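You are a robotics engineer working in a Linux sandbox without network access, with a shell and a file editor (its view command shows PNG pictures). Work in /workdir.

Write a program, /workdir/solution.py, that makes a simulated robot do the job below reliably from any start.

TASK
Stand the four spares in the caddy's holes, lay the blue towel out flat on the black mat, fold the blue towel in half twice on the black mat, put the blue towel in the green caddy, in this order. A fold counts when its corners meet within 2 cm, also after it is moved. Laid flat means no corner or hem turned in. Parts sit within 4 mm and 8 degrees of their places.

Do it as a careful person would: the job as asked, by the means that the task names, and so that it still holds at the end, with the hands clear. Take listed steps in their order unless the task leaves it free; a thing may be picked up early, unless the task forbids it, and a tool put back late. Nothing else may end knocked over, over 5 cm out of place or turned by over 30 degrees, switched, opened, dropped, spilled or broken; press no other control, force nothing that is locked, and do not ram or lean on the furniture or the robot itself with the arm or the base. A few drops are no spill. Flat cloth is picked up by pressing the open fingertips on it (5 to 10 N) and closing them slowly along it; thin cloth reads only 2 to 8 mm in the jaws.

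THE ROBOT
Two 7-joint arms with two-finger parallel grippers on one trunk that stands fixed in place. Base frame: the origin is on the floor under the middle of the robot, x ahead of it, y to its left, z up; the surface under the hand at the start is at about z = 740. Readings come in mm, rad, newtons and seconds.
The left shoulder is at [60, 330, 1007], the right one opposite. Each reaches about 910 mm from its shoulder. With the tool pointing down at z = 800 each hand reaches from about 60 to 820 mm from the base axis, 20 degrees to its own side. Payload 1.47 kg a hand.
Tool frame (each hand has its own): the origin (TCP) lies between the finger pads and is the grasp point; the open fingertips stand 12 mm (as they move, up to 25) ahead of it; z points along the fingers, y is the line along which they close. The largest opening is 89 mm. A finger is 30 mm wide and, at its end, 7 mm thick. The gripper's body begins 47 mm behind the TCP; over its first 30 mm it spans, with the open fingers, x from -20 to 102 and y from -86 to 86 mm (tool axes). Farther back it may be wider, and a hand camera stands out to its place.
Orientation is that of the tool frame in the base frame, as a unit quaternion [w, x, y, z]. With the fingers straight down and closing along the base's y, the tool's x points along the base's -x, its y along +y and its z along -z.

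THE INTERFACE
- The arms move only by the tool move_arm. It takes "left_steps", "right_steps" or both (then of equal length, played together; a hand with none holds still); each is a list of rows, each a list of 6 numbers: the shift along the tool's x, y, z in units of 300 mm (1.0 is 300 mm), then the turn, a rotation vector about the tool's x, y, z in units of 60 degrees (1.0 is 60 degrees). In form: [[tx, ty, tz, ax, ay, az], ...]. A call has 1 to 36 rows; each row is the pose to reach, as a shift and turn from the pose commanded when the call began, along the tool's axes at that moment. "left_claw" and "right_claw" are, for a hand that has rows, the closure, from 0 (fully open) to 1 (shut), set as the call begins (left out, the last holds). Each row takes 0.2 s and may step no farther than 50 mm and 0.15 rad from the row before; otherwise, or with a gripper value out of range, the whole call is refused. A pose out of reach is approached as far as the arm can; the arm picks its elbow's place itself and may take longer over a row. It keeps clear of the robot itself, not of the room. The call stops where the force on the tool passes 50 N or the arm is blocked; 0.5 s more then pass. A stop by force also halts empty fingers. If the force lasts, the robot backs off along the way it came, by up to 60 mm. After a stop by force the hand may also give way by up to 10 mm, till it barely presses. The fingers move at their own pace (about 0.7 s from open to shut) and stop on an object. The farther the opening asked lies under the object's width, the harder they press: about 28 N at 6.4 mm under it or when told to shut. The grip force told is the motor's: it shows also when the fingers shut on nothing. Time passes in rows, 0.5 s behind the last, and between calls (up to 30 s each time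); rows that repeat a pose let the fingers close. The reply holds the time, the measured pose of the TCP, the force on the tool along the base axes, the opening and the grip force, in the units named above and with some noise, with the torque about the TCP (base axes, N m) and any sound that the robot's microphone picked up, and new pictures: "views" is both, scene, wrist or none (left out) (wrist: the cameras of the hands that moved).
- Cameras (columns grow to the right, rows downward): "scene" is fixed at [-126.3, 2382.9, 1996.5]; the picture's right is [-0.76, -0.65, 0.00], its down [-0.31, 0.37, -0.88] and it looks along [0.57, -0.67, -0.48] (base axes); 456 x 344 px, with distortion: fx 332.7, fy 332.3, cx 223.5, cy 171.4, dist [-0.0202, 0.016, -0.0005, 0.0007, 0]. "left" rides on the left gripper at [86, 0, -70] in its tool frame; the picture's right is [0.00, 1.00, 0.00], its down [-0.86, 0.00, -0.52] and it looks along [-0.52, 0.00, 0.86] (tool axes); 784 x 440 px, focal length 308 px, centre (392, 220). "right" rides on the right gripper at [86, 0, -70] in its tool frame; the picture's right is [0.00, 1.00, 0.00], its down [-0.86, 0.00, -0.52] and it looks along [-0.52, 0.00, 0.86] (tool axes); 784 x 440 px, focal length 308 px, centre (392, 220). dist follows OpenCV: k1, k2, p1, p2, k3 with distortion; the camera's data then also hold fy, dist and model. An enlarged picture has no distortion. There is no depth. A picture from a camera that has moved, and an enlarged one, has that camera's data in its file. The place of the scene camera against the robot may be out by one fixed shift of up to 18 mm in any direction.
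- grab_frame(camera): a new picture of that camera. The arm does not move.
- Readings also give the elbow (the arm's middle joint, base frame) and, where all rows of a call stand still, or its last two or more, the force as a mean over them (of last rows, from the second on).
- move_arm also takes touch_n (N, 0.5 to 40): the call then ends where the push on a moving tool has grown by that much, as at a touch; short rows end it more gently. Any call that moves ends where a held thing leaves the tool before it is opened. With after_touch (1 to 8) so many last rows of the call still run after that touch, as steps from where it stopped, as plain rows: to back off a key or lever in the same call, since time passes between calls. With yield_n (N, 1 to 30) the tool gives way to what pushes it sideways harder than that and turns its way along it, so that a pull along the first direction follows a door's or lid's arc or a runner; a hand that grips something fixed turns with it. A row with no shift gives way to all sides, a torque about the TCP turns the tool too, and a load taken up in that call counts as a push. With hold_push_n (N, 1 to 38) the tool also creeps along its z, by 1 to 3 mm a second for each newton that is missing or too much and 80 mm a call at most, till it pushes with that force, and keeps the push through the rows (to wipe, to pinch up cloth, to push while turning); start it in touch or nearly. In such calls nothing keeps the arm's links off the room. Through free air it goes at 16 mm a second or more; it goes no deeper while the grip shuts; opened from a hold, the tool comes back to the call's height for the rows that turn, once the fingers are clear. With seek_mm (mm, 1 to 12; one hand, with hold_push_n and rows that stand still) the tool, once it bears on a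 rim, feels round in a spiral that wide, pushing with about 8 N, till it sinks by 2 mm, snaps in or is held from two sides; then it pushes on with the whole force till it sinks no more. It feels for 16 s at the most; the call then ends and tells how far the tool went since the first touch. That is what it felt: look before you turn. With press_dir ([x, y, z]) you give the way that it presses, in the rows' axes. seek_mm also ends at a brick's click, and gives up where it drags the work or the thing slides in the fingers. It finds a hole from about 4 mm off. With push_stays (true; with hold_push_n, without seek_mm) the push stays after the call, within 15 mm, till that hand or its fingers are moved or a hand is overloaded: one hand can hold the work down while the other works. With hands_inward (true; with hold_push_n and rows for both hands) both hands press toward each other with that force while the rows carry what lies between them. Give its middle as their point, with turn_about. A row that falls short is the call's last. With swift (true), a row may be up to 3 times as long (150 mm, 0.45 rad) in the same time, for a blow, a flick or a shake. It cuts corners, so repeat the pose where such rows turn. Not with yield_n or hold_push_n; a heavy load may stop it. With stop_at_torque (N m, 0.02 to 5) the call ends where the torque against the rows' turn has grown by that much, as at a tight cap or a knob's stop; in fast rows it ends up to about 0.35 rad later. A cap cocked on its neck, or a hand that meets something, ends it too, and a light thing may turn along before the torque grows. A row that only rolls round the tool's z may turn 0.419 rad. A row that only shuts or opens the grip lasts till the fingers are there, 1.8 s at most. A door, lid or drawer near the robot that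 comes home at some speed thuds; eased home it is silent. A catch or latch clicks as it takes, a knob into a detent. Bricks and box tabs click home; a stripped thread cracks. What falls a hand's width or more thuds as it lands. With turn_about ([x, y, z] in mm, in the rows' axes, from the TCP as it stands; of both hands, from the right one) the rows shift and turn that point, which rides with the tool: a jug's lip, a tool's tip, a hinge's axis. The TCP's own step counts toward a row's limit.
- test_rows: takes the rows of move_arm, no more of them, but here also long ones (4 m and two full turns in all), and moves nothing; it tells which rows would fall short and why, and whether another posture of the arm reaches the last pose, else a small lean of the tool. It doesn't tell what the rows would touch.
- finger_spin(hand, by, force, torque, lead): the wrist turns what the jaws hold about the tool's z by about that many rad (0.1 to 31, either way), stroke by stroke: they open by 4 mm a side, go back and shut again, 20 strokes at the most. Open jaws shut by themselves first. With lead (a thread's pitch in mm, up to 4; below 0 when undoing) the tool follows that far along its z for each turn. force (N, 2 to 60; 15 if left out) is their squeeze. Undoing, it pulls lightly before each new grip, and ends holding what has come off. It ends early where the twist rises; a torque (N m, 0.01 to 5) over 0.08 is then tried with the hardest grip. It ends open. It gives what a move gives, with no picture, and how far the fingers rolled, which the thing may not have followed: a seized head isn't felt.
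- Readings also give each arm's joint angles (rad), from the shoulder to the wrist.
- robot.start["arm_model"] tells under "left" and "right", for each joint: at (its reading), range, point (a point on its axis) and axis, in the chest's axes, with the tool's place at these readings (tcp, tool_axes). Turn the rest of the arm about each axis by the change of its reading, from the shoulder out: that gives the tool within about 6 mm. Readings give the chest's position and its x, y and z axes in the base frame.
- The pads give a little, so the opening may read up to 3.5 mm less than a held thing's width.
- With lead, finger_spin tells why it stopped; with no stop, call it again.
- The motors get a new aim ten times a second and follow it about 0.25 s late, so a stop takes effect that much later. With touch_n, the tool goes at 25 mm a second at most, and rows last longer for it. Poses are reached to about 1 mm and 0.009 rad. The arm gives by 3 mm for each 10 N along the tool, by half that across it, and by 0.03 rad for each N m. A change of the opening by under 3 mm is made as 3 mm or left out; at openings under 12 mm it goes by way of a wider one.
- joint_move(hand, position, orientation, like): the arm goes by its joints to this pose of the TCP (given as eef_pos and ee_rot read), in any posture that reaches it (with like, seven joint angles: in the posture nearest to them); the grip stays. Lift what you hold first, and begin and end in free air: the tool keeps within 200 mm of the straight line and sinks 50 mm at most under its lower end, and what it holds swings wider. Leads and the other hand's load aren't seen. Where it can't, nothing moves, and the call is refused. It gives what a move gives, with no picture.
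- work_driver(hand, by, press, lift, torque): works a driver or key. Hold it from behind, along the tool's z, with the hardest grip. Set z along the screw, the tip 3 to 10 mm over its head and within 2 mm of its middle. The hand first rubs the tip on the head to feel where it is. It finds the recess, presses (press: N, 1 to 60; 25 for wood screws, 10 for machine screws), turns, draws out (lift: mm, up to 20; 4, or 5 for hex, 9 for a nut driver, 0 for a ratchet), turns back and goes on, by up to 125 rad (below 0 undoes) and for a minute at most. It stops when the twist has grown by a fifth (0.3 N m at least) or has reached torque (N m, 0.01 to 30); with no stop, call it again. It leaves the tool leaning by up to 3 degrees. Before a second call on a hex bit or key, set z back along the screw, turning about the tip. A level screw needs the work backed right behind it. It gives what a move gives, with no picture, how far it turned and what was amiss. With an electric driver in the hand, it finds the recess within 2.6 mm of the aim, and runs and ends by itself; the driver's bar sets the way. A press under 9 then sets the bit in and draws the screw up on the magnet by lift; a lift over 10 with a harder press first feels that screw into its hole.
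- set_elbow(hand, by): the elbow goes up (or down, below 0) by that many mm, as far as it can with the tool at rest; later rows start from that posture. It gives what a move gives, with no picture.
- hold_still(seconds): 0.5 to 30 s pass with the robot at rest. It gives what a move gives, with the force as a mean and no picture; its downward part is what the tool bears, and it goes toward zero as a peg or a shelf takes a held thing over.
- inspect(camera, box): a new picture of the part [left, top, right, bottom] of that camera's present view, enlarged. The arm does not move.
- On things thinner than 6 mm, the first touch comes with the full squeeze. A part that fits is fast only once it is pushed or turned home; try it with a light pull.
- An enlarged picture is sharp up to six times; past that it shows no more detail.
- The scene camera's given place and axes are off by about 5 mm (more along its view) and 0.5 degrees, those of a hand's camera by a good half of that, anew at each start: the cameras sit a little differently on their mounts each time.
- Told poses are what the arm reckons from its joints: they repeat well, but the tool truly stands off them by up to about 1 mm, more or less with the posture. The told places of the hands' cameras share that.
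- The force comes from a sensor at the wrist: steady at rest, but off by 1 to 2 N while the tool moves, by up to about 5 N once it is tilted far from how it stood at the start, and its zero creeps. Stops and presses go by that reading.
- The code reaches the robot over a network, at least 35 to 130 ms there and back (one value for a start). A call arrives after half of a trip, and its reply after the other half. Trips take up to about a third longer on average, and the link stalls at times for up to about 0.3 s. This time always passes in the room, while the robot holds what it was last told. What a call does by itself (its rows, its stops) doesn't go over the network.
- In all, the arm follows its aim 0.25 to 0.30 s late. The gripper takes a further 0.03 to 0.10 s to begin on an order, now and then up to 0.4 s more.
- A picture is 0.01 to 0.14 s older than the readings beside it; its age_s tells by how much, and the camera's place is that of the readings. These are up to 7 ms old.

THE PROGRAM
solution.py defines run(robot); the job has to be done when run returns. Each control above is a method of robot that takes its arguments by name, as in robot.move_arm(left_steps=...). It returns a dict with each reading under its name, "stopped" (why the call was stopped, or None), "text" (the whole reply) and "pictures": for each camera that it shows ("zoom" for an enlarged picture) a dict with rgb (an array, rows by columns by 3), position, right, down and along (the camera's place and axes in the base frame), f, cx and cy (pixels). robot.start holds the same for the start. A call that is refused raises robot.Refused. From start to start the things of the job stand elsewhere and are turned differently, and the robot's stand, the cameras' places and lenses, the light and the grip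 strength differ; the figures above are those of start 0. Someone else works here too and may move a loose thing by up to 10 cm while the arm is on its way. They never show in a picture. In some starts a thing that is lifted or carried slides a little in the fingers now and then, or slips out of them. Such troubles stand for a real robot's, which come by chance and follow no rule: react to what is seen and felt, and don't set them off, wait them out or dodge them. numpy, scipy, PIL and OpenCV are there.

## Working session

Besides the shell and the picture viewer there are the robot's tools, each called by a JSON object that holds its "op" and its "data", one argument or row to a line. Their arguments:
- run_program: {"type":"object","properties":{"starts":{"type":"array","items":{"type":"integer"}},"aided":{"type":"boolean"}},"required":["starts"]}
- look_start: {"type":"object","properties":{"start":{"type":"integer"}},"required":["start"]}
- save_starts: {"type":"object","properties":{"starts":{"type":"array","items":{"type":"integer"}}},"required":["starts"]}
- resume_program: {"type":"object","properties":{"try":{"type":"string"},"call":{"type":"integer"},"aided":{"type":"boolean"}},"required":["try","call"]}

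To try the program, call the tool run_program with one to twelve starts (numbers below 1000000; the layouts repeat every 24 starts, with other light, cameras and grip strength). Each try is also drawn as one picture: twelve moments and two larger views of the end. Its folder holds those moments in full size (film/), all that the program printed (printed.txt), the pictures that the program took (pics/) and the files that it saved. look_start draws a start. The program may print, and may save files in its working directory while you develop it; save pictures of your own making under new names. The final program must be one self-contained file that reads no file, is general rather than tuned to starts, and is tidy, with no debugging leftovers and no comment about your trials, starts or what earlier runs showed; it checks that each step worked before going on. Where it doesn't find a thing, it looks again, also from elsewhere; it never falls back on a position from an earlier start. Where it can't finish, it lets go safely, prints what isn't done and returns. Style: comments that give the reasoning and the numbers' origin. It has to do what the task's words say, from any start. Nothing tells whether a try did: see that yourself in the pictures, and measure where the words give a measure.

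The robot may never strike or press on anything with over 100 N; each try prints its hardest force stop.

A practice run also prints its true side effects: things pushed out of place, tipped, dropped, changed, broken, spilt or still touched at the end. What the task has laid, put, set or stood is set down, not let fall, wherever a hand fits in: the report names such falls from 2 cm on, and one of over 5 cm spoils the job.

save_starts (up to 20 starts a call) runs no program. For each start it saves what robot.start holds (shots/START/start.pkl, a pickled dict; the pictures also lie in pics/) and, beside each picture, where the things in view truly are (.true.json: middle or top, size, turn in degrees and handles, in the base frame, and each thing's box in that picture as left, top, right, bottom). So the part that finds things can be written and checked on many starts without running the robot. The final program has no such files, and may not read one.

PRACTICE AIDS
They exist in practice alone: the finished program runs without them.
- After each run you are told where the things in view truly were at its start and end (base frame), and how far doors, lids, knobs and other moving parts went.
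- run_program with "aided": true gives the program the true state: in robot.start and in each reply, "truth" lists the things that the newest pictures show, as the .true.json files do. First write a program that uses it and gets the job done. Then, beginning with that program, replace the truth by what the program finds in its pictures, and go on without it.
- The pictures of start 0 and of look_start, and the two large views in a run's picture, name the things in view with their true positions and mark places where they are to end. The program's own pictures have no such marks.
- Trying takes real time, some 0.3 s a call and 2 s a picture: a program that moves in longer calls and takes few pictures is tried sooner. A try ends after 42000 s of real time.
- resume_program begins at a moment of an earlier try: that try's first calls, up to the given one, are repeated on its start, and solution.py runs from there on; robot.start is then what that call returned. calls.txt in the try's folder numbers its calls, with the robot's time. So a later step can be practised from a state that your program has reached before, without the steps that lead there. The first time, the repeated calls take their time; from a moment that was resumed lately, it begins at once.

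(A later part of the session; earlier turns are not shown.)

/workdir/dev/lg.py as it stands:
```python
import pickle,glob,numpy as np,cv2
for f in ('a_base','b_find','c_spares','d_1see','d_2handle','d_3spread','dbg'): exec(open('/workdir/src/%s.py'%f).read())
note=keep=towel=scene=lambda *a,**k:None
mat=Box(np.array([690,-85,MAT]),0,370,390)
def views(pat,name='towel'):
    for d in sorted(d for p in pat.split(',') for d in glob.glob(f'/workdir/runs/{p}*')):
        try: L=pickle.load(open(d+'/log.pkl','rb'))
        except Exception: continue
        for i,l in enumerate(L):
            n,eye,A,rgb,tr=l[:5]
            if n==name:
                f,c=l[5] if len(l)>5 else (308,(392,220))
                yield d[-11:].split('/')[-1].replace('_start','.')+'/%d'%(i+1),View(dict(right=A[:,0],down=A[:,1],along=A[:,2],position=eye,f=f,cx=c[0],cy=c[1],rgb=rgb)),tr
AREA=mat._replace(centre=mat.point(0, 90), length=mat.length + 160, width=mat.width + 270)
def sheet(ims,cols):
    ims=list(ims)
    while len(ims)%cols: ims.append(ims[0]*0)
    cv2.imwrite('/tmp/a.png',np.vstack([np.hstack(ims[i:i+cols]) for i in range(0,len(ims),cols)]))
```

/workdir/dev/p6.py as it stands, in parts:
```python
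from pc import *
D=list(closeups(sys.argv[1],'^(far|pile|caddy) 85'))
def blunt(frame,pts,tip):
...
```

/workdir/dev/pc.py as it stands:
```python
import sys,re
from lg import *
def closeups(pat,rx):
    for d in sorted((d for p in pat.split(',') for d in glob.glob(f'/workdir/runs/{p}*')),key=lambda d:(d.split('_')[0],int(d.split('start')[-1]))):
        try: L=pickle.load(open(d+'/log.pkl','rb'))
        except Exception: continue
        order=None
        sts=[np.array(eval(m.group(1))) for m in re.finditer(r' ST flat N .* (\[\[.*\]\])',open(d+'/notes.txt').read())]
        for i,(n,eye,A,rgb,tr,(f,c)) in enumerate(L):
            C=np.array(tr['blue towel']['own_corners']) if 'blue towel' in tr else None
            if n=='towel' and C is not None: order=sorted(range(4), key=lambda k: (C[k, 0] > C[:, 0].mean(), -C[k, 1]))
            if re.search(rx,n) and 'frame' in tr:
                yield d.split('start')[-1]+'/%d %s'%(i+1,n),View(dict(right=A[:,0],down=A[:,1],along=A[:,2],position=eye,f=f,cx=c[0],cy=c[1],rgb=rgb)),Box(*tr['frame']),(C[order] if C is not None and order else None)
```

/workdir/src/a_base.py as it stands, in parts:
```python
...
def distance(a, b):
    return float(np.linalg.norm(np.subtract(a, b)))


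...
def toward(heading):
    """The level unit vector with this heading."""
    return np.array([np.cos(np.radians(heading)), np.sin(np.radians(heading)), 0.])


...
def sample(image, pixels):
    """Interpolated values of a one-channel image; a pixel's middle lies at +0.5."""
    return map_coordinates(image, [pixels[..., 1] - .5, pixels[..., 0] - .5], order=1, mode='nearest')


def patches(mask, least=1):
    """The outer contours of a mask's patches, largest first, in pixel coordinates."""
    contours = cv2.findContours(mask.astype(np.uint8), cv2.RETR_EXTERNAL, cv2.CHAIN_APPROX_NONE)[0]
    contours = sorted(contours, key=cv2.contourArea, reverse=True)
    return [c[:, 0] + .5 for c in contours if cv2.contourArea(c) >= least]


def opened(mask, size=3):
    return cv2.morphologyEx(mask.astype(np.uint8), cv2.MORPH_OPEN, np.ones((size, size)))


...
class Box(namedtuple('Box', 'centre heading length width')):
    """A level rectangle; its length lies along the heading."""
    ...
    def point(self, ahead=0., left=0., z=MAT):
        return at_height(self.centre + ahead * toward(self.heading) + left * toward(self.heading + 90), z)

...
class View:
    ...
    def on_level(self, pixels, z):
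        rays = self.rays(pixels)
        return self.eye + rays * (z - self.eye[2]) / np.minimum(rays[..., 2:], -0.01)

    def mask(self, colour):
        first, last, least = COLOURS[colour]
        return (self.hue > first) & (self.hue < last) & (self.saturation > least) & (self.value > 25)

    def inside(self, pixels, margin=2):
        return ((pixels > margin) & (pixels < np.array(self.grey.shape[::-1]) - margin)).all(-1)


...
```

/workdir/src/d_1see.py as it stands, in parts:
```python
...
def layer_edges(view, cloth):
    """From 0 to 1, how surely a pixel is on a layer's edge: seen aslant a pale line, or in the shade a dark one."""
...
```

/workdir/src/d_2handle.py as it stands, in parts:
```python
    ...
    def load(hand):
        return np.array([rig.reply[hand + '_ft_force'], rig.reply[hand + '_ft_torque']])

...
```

View /tmp/b.png

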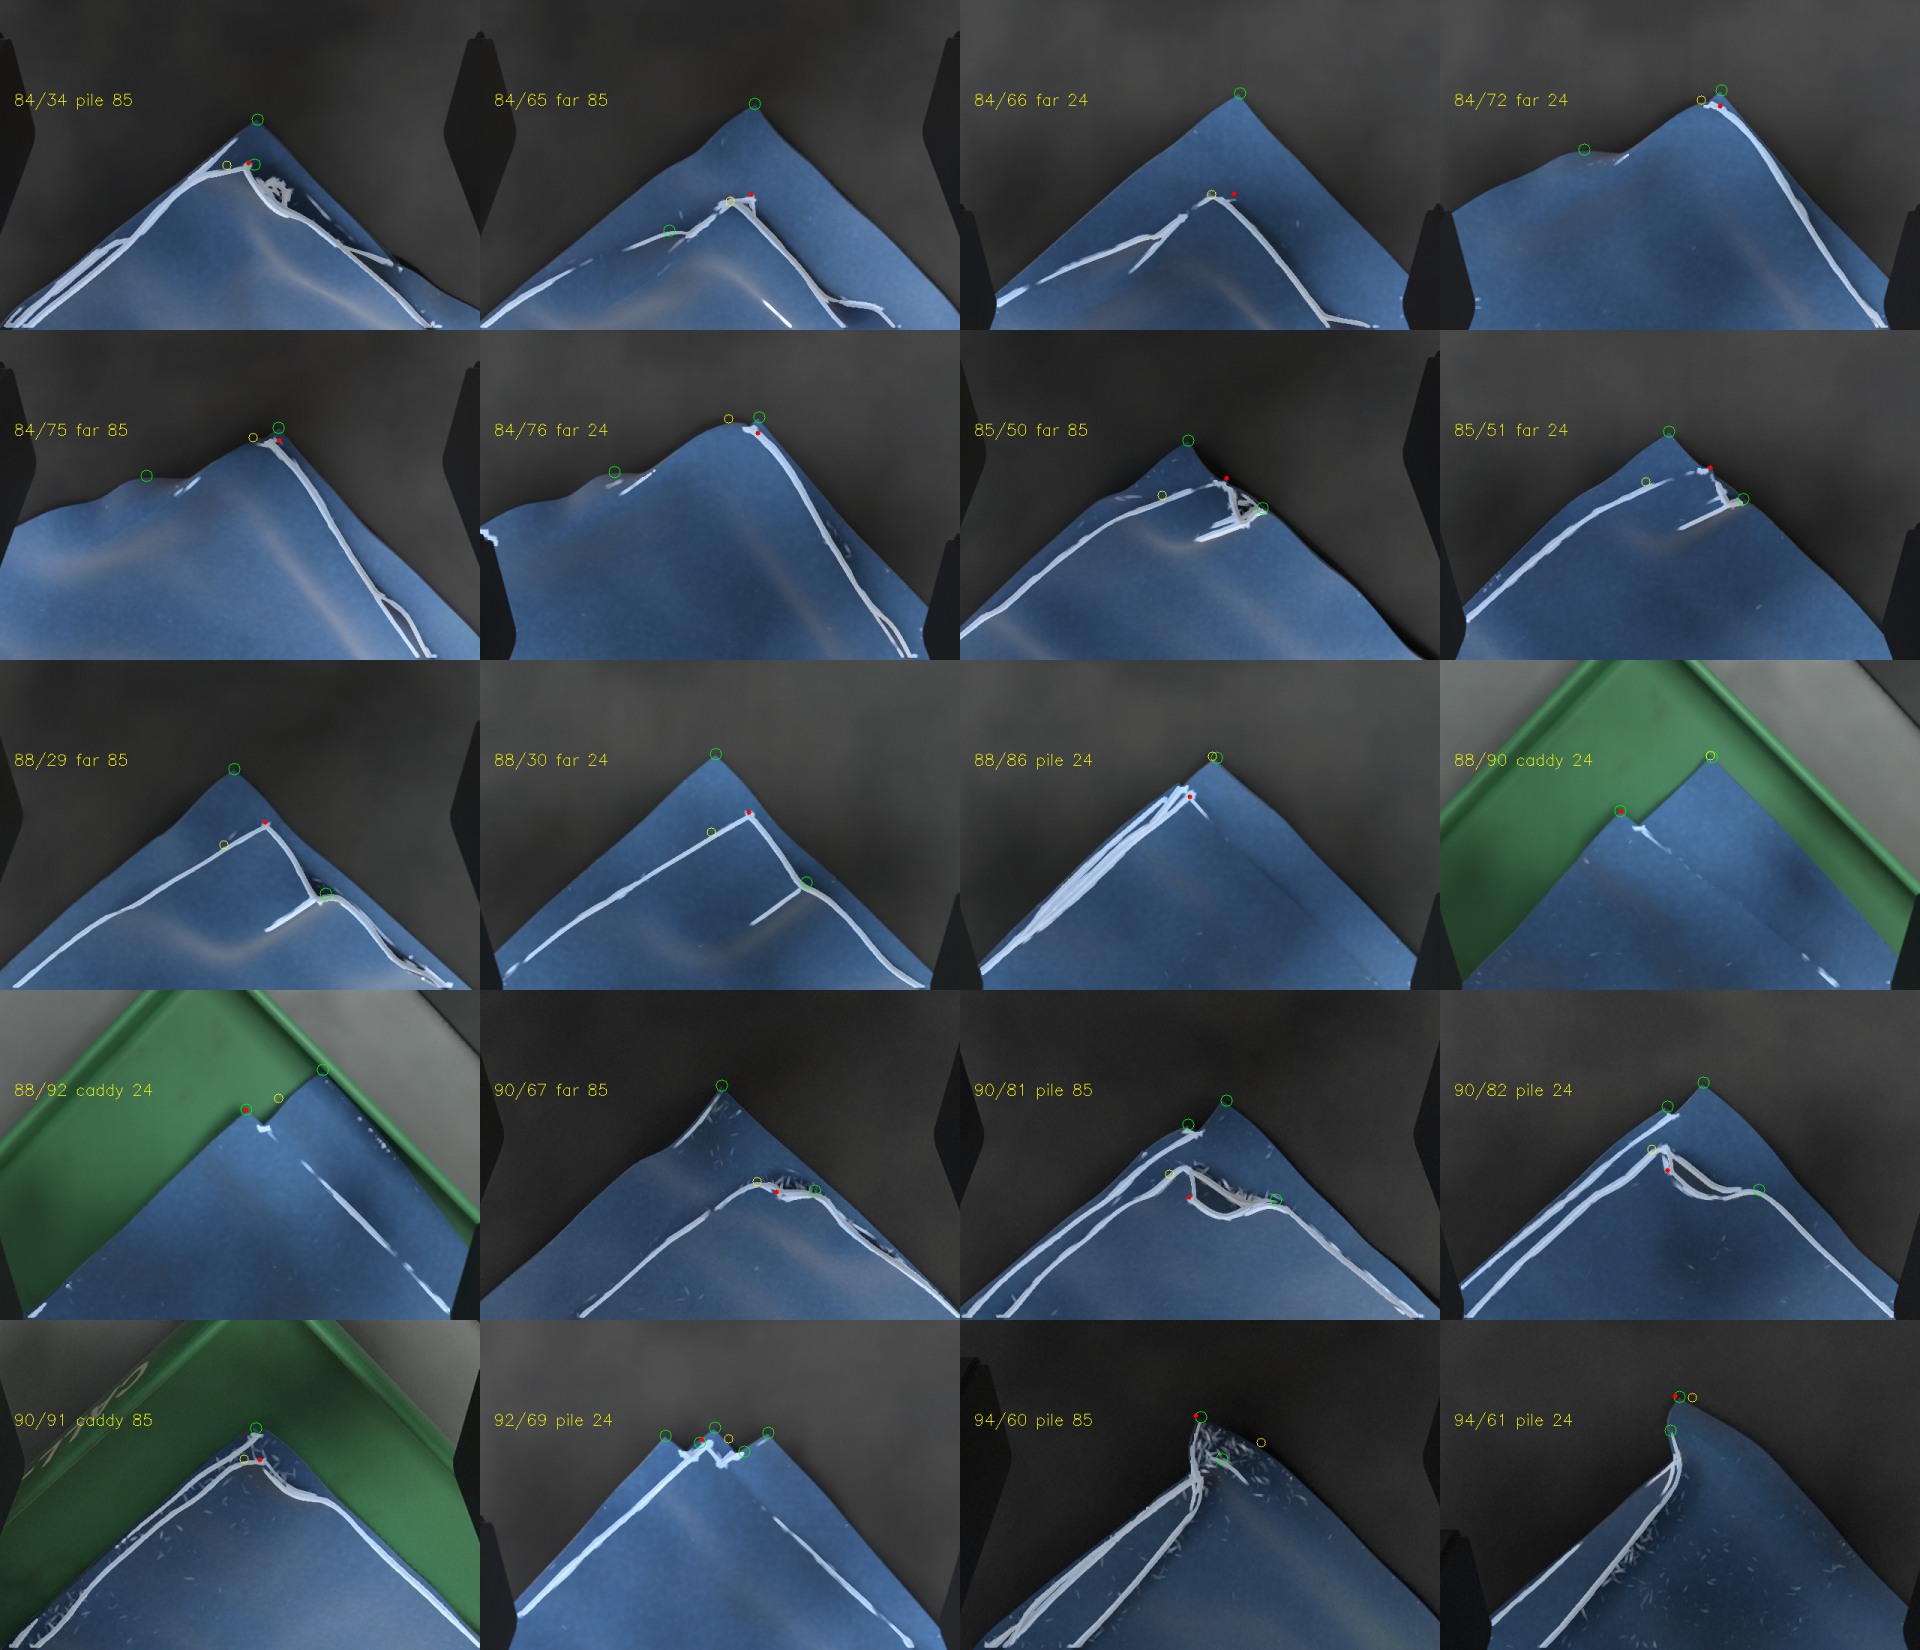

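View /tmp/a.png

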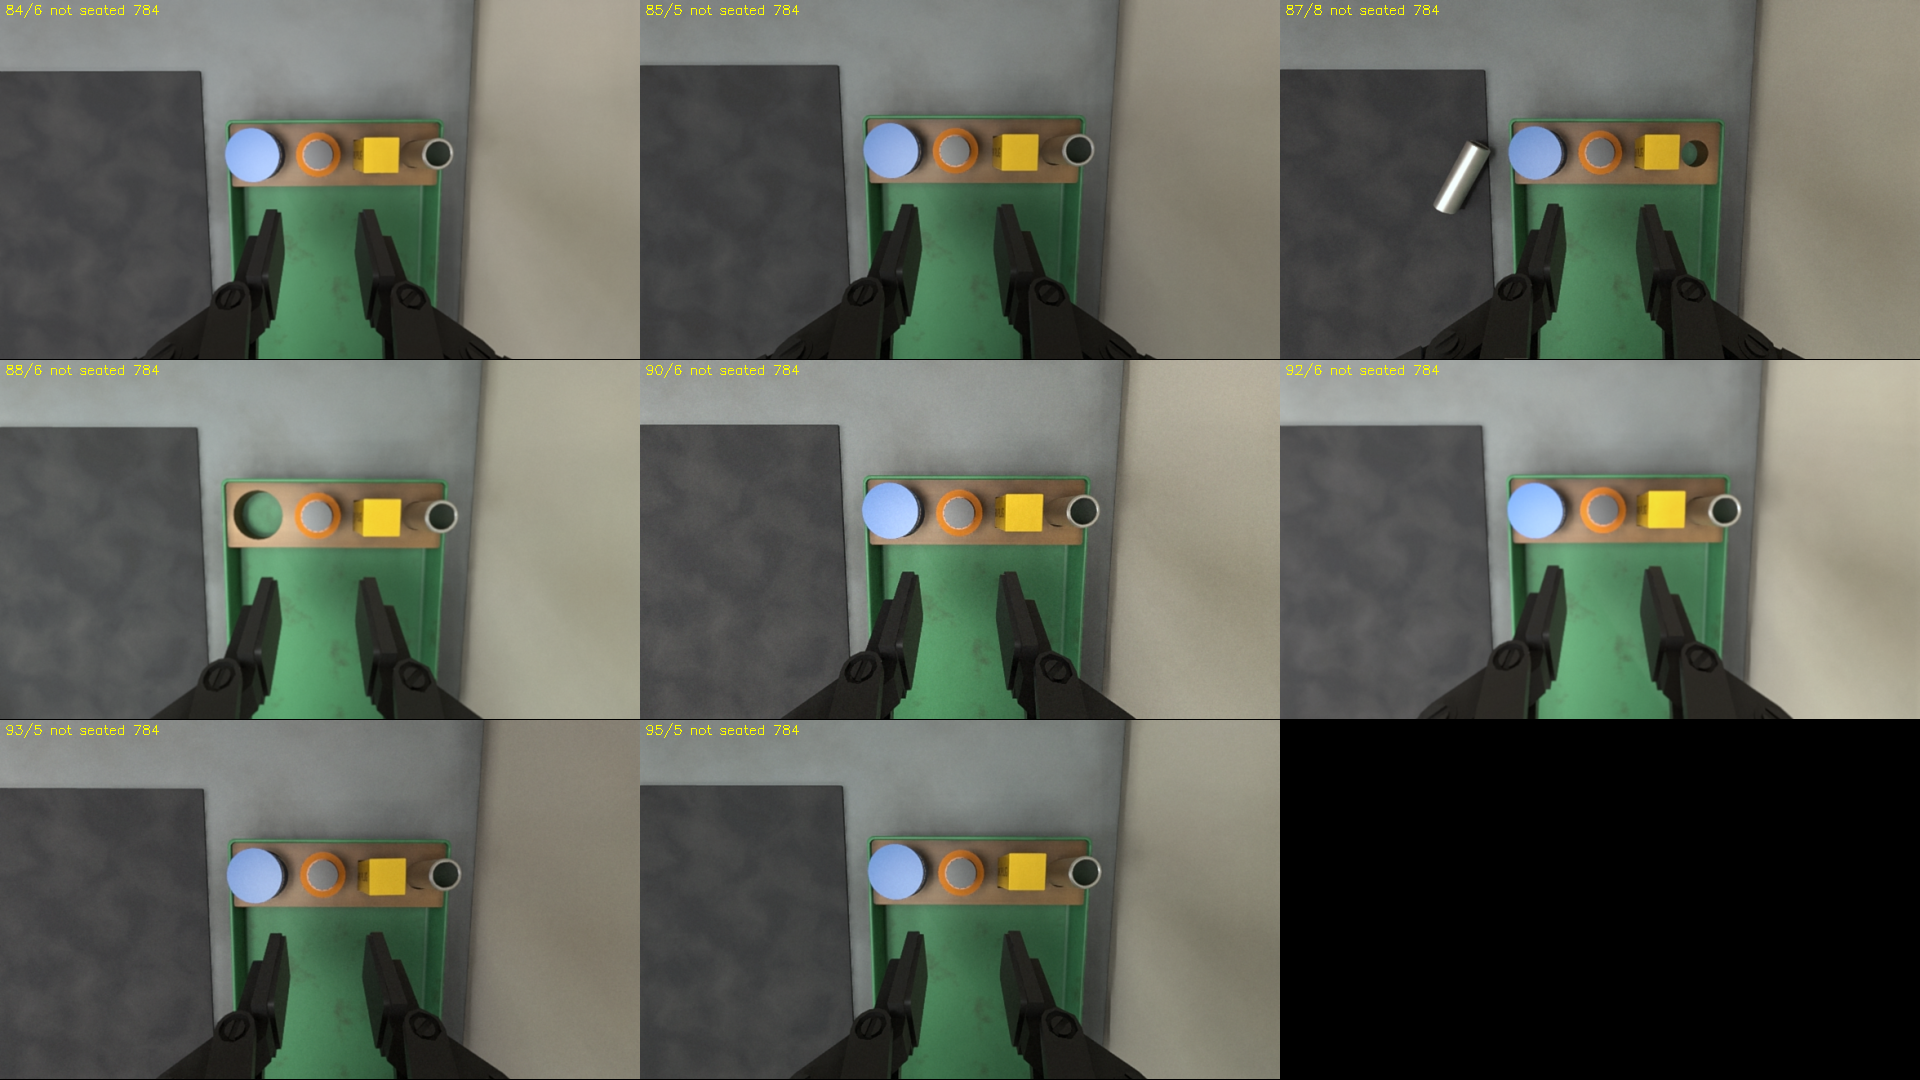

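```bash
cd /workdir/dev; cat > p9.py <<'E'
from pc import *
# caches the ray samples of all close-ups
out=[]
for n,view,frame,C in closeups(sys.argv[1],'^(far|pile|caddy)'):
    if C is None: continue
    k=2 if 'far' in n else 1
    if distance(C[k],frame.centre)>75: continue
    fan = np.array([toward(frame.heading + angle) for angle in np.arange(-5, 95, 0.4)])
    rays=frame.point(-62, -85, frame.centre[2]) + fan[:, None] * np.arange(10, 135, 0.5)[:, None]
    cloth = np.zeros(view.grey.shape, np.uint8)
    cv2.fillPoly(cloth, [np.int32(patch) for patch in patches(opened(view.mask('blue')), 2000)], 1)
    edges, pixels = layer_edges(view, cloth), view.pixels(rays)
    on = np.logical_or.accumulate(((sample(cloth, pixels) > 0) & view.inside(pixels))[:, ::-1], 1)[:, ::-1]
    out.append((n,tuple(frame),view.on_level(view.pixels(C[k]),frame.centre[2]),on,np.float16(sample(edges,pixels))))
pickle.dump(out,open('/tmp/rays%s.pkl'%sys.argv[2],'wb')); print(len(out))
E
cat > p10.py <<'E'
from lg import *
import sys
D=[d for f in glob.glob('/tmp/rays*.pkl') for d in pickle.load(open(f,'rb'))]
def tip(frame,on,line,k,pp,smax):
    fan = np.array([toward(frame.heading + angle) for angle in np.arange(-5, 95, 0.4)])
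    rays=frame.point(-62, -85, frame.centre[2]) + fan[:, None] * np.arange(10, 135, 0.5)[:, None]
    rows=np.arange(len(rays)); rim=(on.sum(1) - 1).clip(0); line=np.float32(line)
    passed = np.maximum.accumulate(np.pad(line, ((0, 0), (4, 0)))[:, :-4], 1)
    line[rows, rim] = 0.7
    costs = 1 - line + pp * passed + 2 * ~on
    steps, total, back = np.arange(-smax, smax+1), costs[0], []
    idx=(np.arange(len(total))-steps[:,None])%len(total)
    for cost,l in zip(costs[1:],line[1:]):
        options = total[idx] + np.abs(steps)[:,None]*(0.02+k*(l<0.5))
        back.append(steps[options.argmin(0)])
        total = options.min(0) + cost
    path = [total.argmin()]
    for step in back[::-1]:
        path.append((path[-1] - step[path[-1]]) % len(total))
    edge=rays[rows, path[::-1]]; outward = toward(frame.heading + 45); out = edge @ outward
    middle = edge[out > out.max() - 3].mean(0)
    return middle + (out.max() + 1 - middle @ outward) * outward
for P in eval(sys.argv[1]):
    E=[(n,distance(tip(Box(*f),on,l,*P),t)) for n,f,t,on,l in D]
    for v in ('85','24'):
        e=[(n,x) for n,x in E if n.endswith(v)]
        print(P,v,len(e),[sum(x>t for _,x in e) for t in (3,5,10)],' '.join('%s:%d'%(n.split()[0],x) for n,x in e if x>8))
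E
python3 p9.py 100_,108_ a & python3 p9.py 123_ b; wait; python3 p10.py '[(0,.35,5),(.2,.35,5),(.5,.35,5)]' > /tmp/o1 & python3 p10.py '[(.2,.25,5),(.5,.5,5),(.5,.35,8)]' > /tmp/o2; wait; cat /tmp/o1 /tmp/o2
```

```text
216
228
(0, 0.35, 5) 85 222 [51, 27, 14] 60/24:25 60/32:23 60/44:57 60/46:32 82/22:9 83/26:28 83/28:29 83/32:27 83/34:18 83/36:16 83/50:9 84/75:8 85/50:22 88/29:15 90/81:10 94/60:22 94/62:20 94/68:9
(0, 0.35, 5) 24 222 [37, 28, 19] 60/33:21 60/45:49 60/47:32 80/15:21 80/19:18 80/23:20 80/27:12 80/29:12 82/23:8 83/27:27 83/29:25 83/33:20 83/35:16 83/37:15 83/51:8 84/76:10 85/51:20 88/30:12 88/86:13 88/90:30 88/92:10 94/63:9
(0.2, 0.35, 5) 85 222 [50, 26, 14] 60/24:25 60/32:23 60/44:57 60/46:32 82/22:9 83/26:28 83/28:29 83/32:27 83/34:18 83/36:16 83/50:9 84/75:8 85/50:22 90/81:10 94/60:19 94/62:19 94/68:10
(0.2, 0.35, 5) 24 222 [36, 26, 18] 60/33:21 60/45:49 60/47:32 80/15:21 80/19:18 80/23:20 80/27:12 80/29:12 82/23:8 83/27:27 83/29:25 83/33:20 83/35:16 83/37:15 83/51:8 84/76:10 85/51:20 88/86:13 88/90:30 88/92:10 92/69:8 94/63:8
(0.5, 0.35, 5) 85 222 [50, 26, 13] 60/24:25 60/32:23 60/44:57 60/46:32 82/22:9 83/26:28 83/28:29 83/32:27 83/34:18 83/36:16 83/50:9 84/75:8 90/81:10 94/60:19 94/62:19 94/68:10
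(0.5, 0.35, 5) 24 222 [35, 23, 17] 60/33:21 60/45:49 60/47:32 80/15:20 80/19:18 80/23:20 80/27:12 80/29:12 83/27:27 83/29:25 83/33:20 83/35:16 83/37:15 83/51:8 84/76:10 85/51:20 88/86:13 88/90:30
(0.2, 0.25, 5) 85 222 [49, 26, 14] 60/24:25 60/32:23 60/44:57 60/46:32 82/22:9 83/26:20 83/28:29 83/32:27 83/34:18 83/36:16 83/50:9 84/75:8 85/50:22 90/81:10 94/60:19 94/62:19 94/68:10
(0.2, 0.25, 5) 24 222 [35, 26, 18] 60/33:21 60/45:49 60/47:32 80/15:21 80/19:18 80/23:20 80/27:12 80/29:12 83/27:27 83/29:25 83/33:20 83/35:16 83/37:15 83/51:8 84/76:10 85/51:20 88/86:13 88/90:30 88/92:10 92/69:8
(0.5, 0.5, 5) 85 222 [50, 26, 13] 60/24:25 60/32:23 60/44:57 60/46:32 82/22:9 83/26:28 83/28:29 83/32:27 83/34:18 83/36:16 83/50:9 84/75:8 85/50:22 90/81:9 94/60:19 94/62:19 94/68:10
(0.5, 0.5, 5) 24 222 [35, 23, 17] 60/33:21 60/45:49 60/47:32 80/15:20 80/19:18 80/23:20 80/27:12 80/29:12 83/27:27 83/29:25 83/33:22 83/35:16 83/37:15 83/51:8 84/76:10 85/51:20 88/86:13 88/90:30
(0.5, 0.35, 8) 85 222 [48, 25, 13] 60/24:25 60/32:23 60/44:56 60/46:32 82/22:8 83/26:28 83/28:29 83/32:27 83/34:18 83/36:16 83/50:9 84/75:8 85/50:21 90/81:11 94/60:19 94/62:19
(0.5, 0.35, 8) 24 222 [34, 26, 18] 60/33:20 60/45:48 60/47:32 80/15:20 80/19:18 80/23:20 80/27:12 80/29:12 83/27:27 83/29:25 83/33:20 83/35:15 83/37:15 83/51:8 84/76:10 85/51:20 88/86:13 88/90:30 90/82:8 92/69:13
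```

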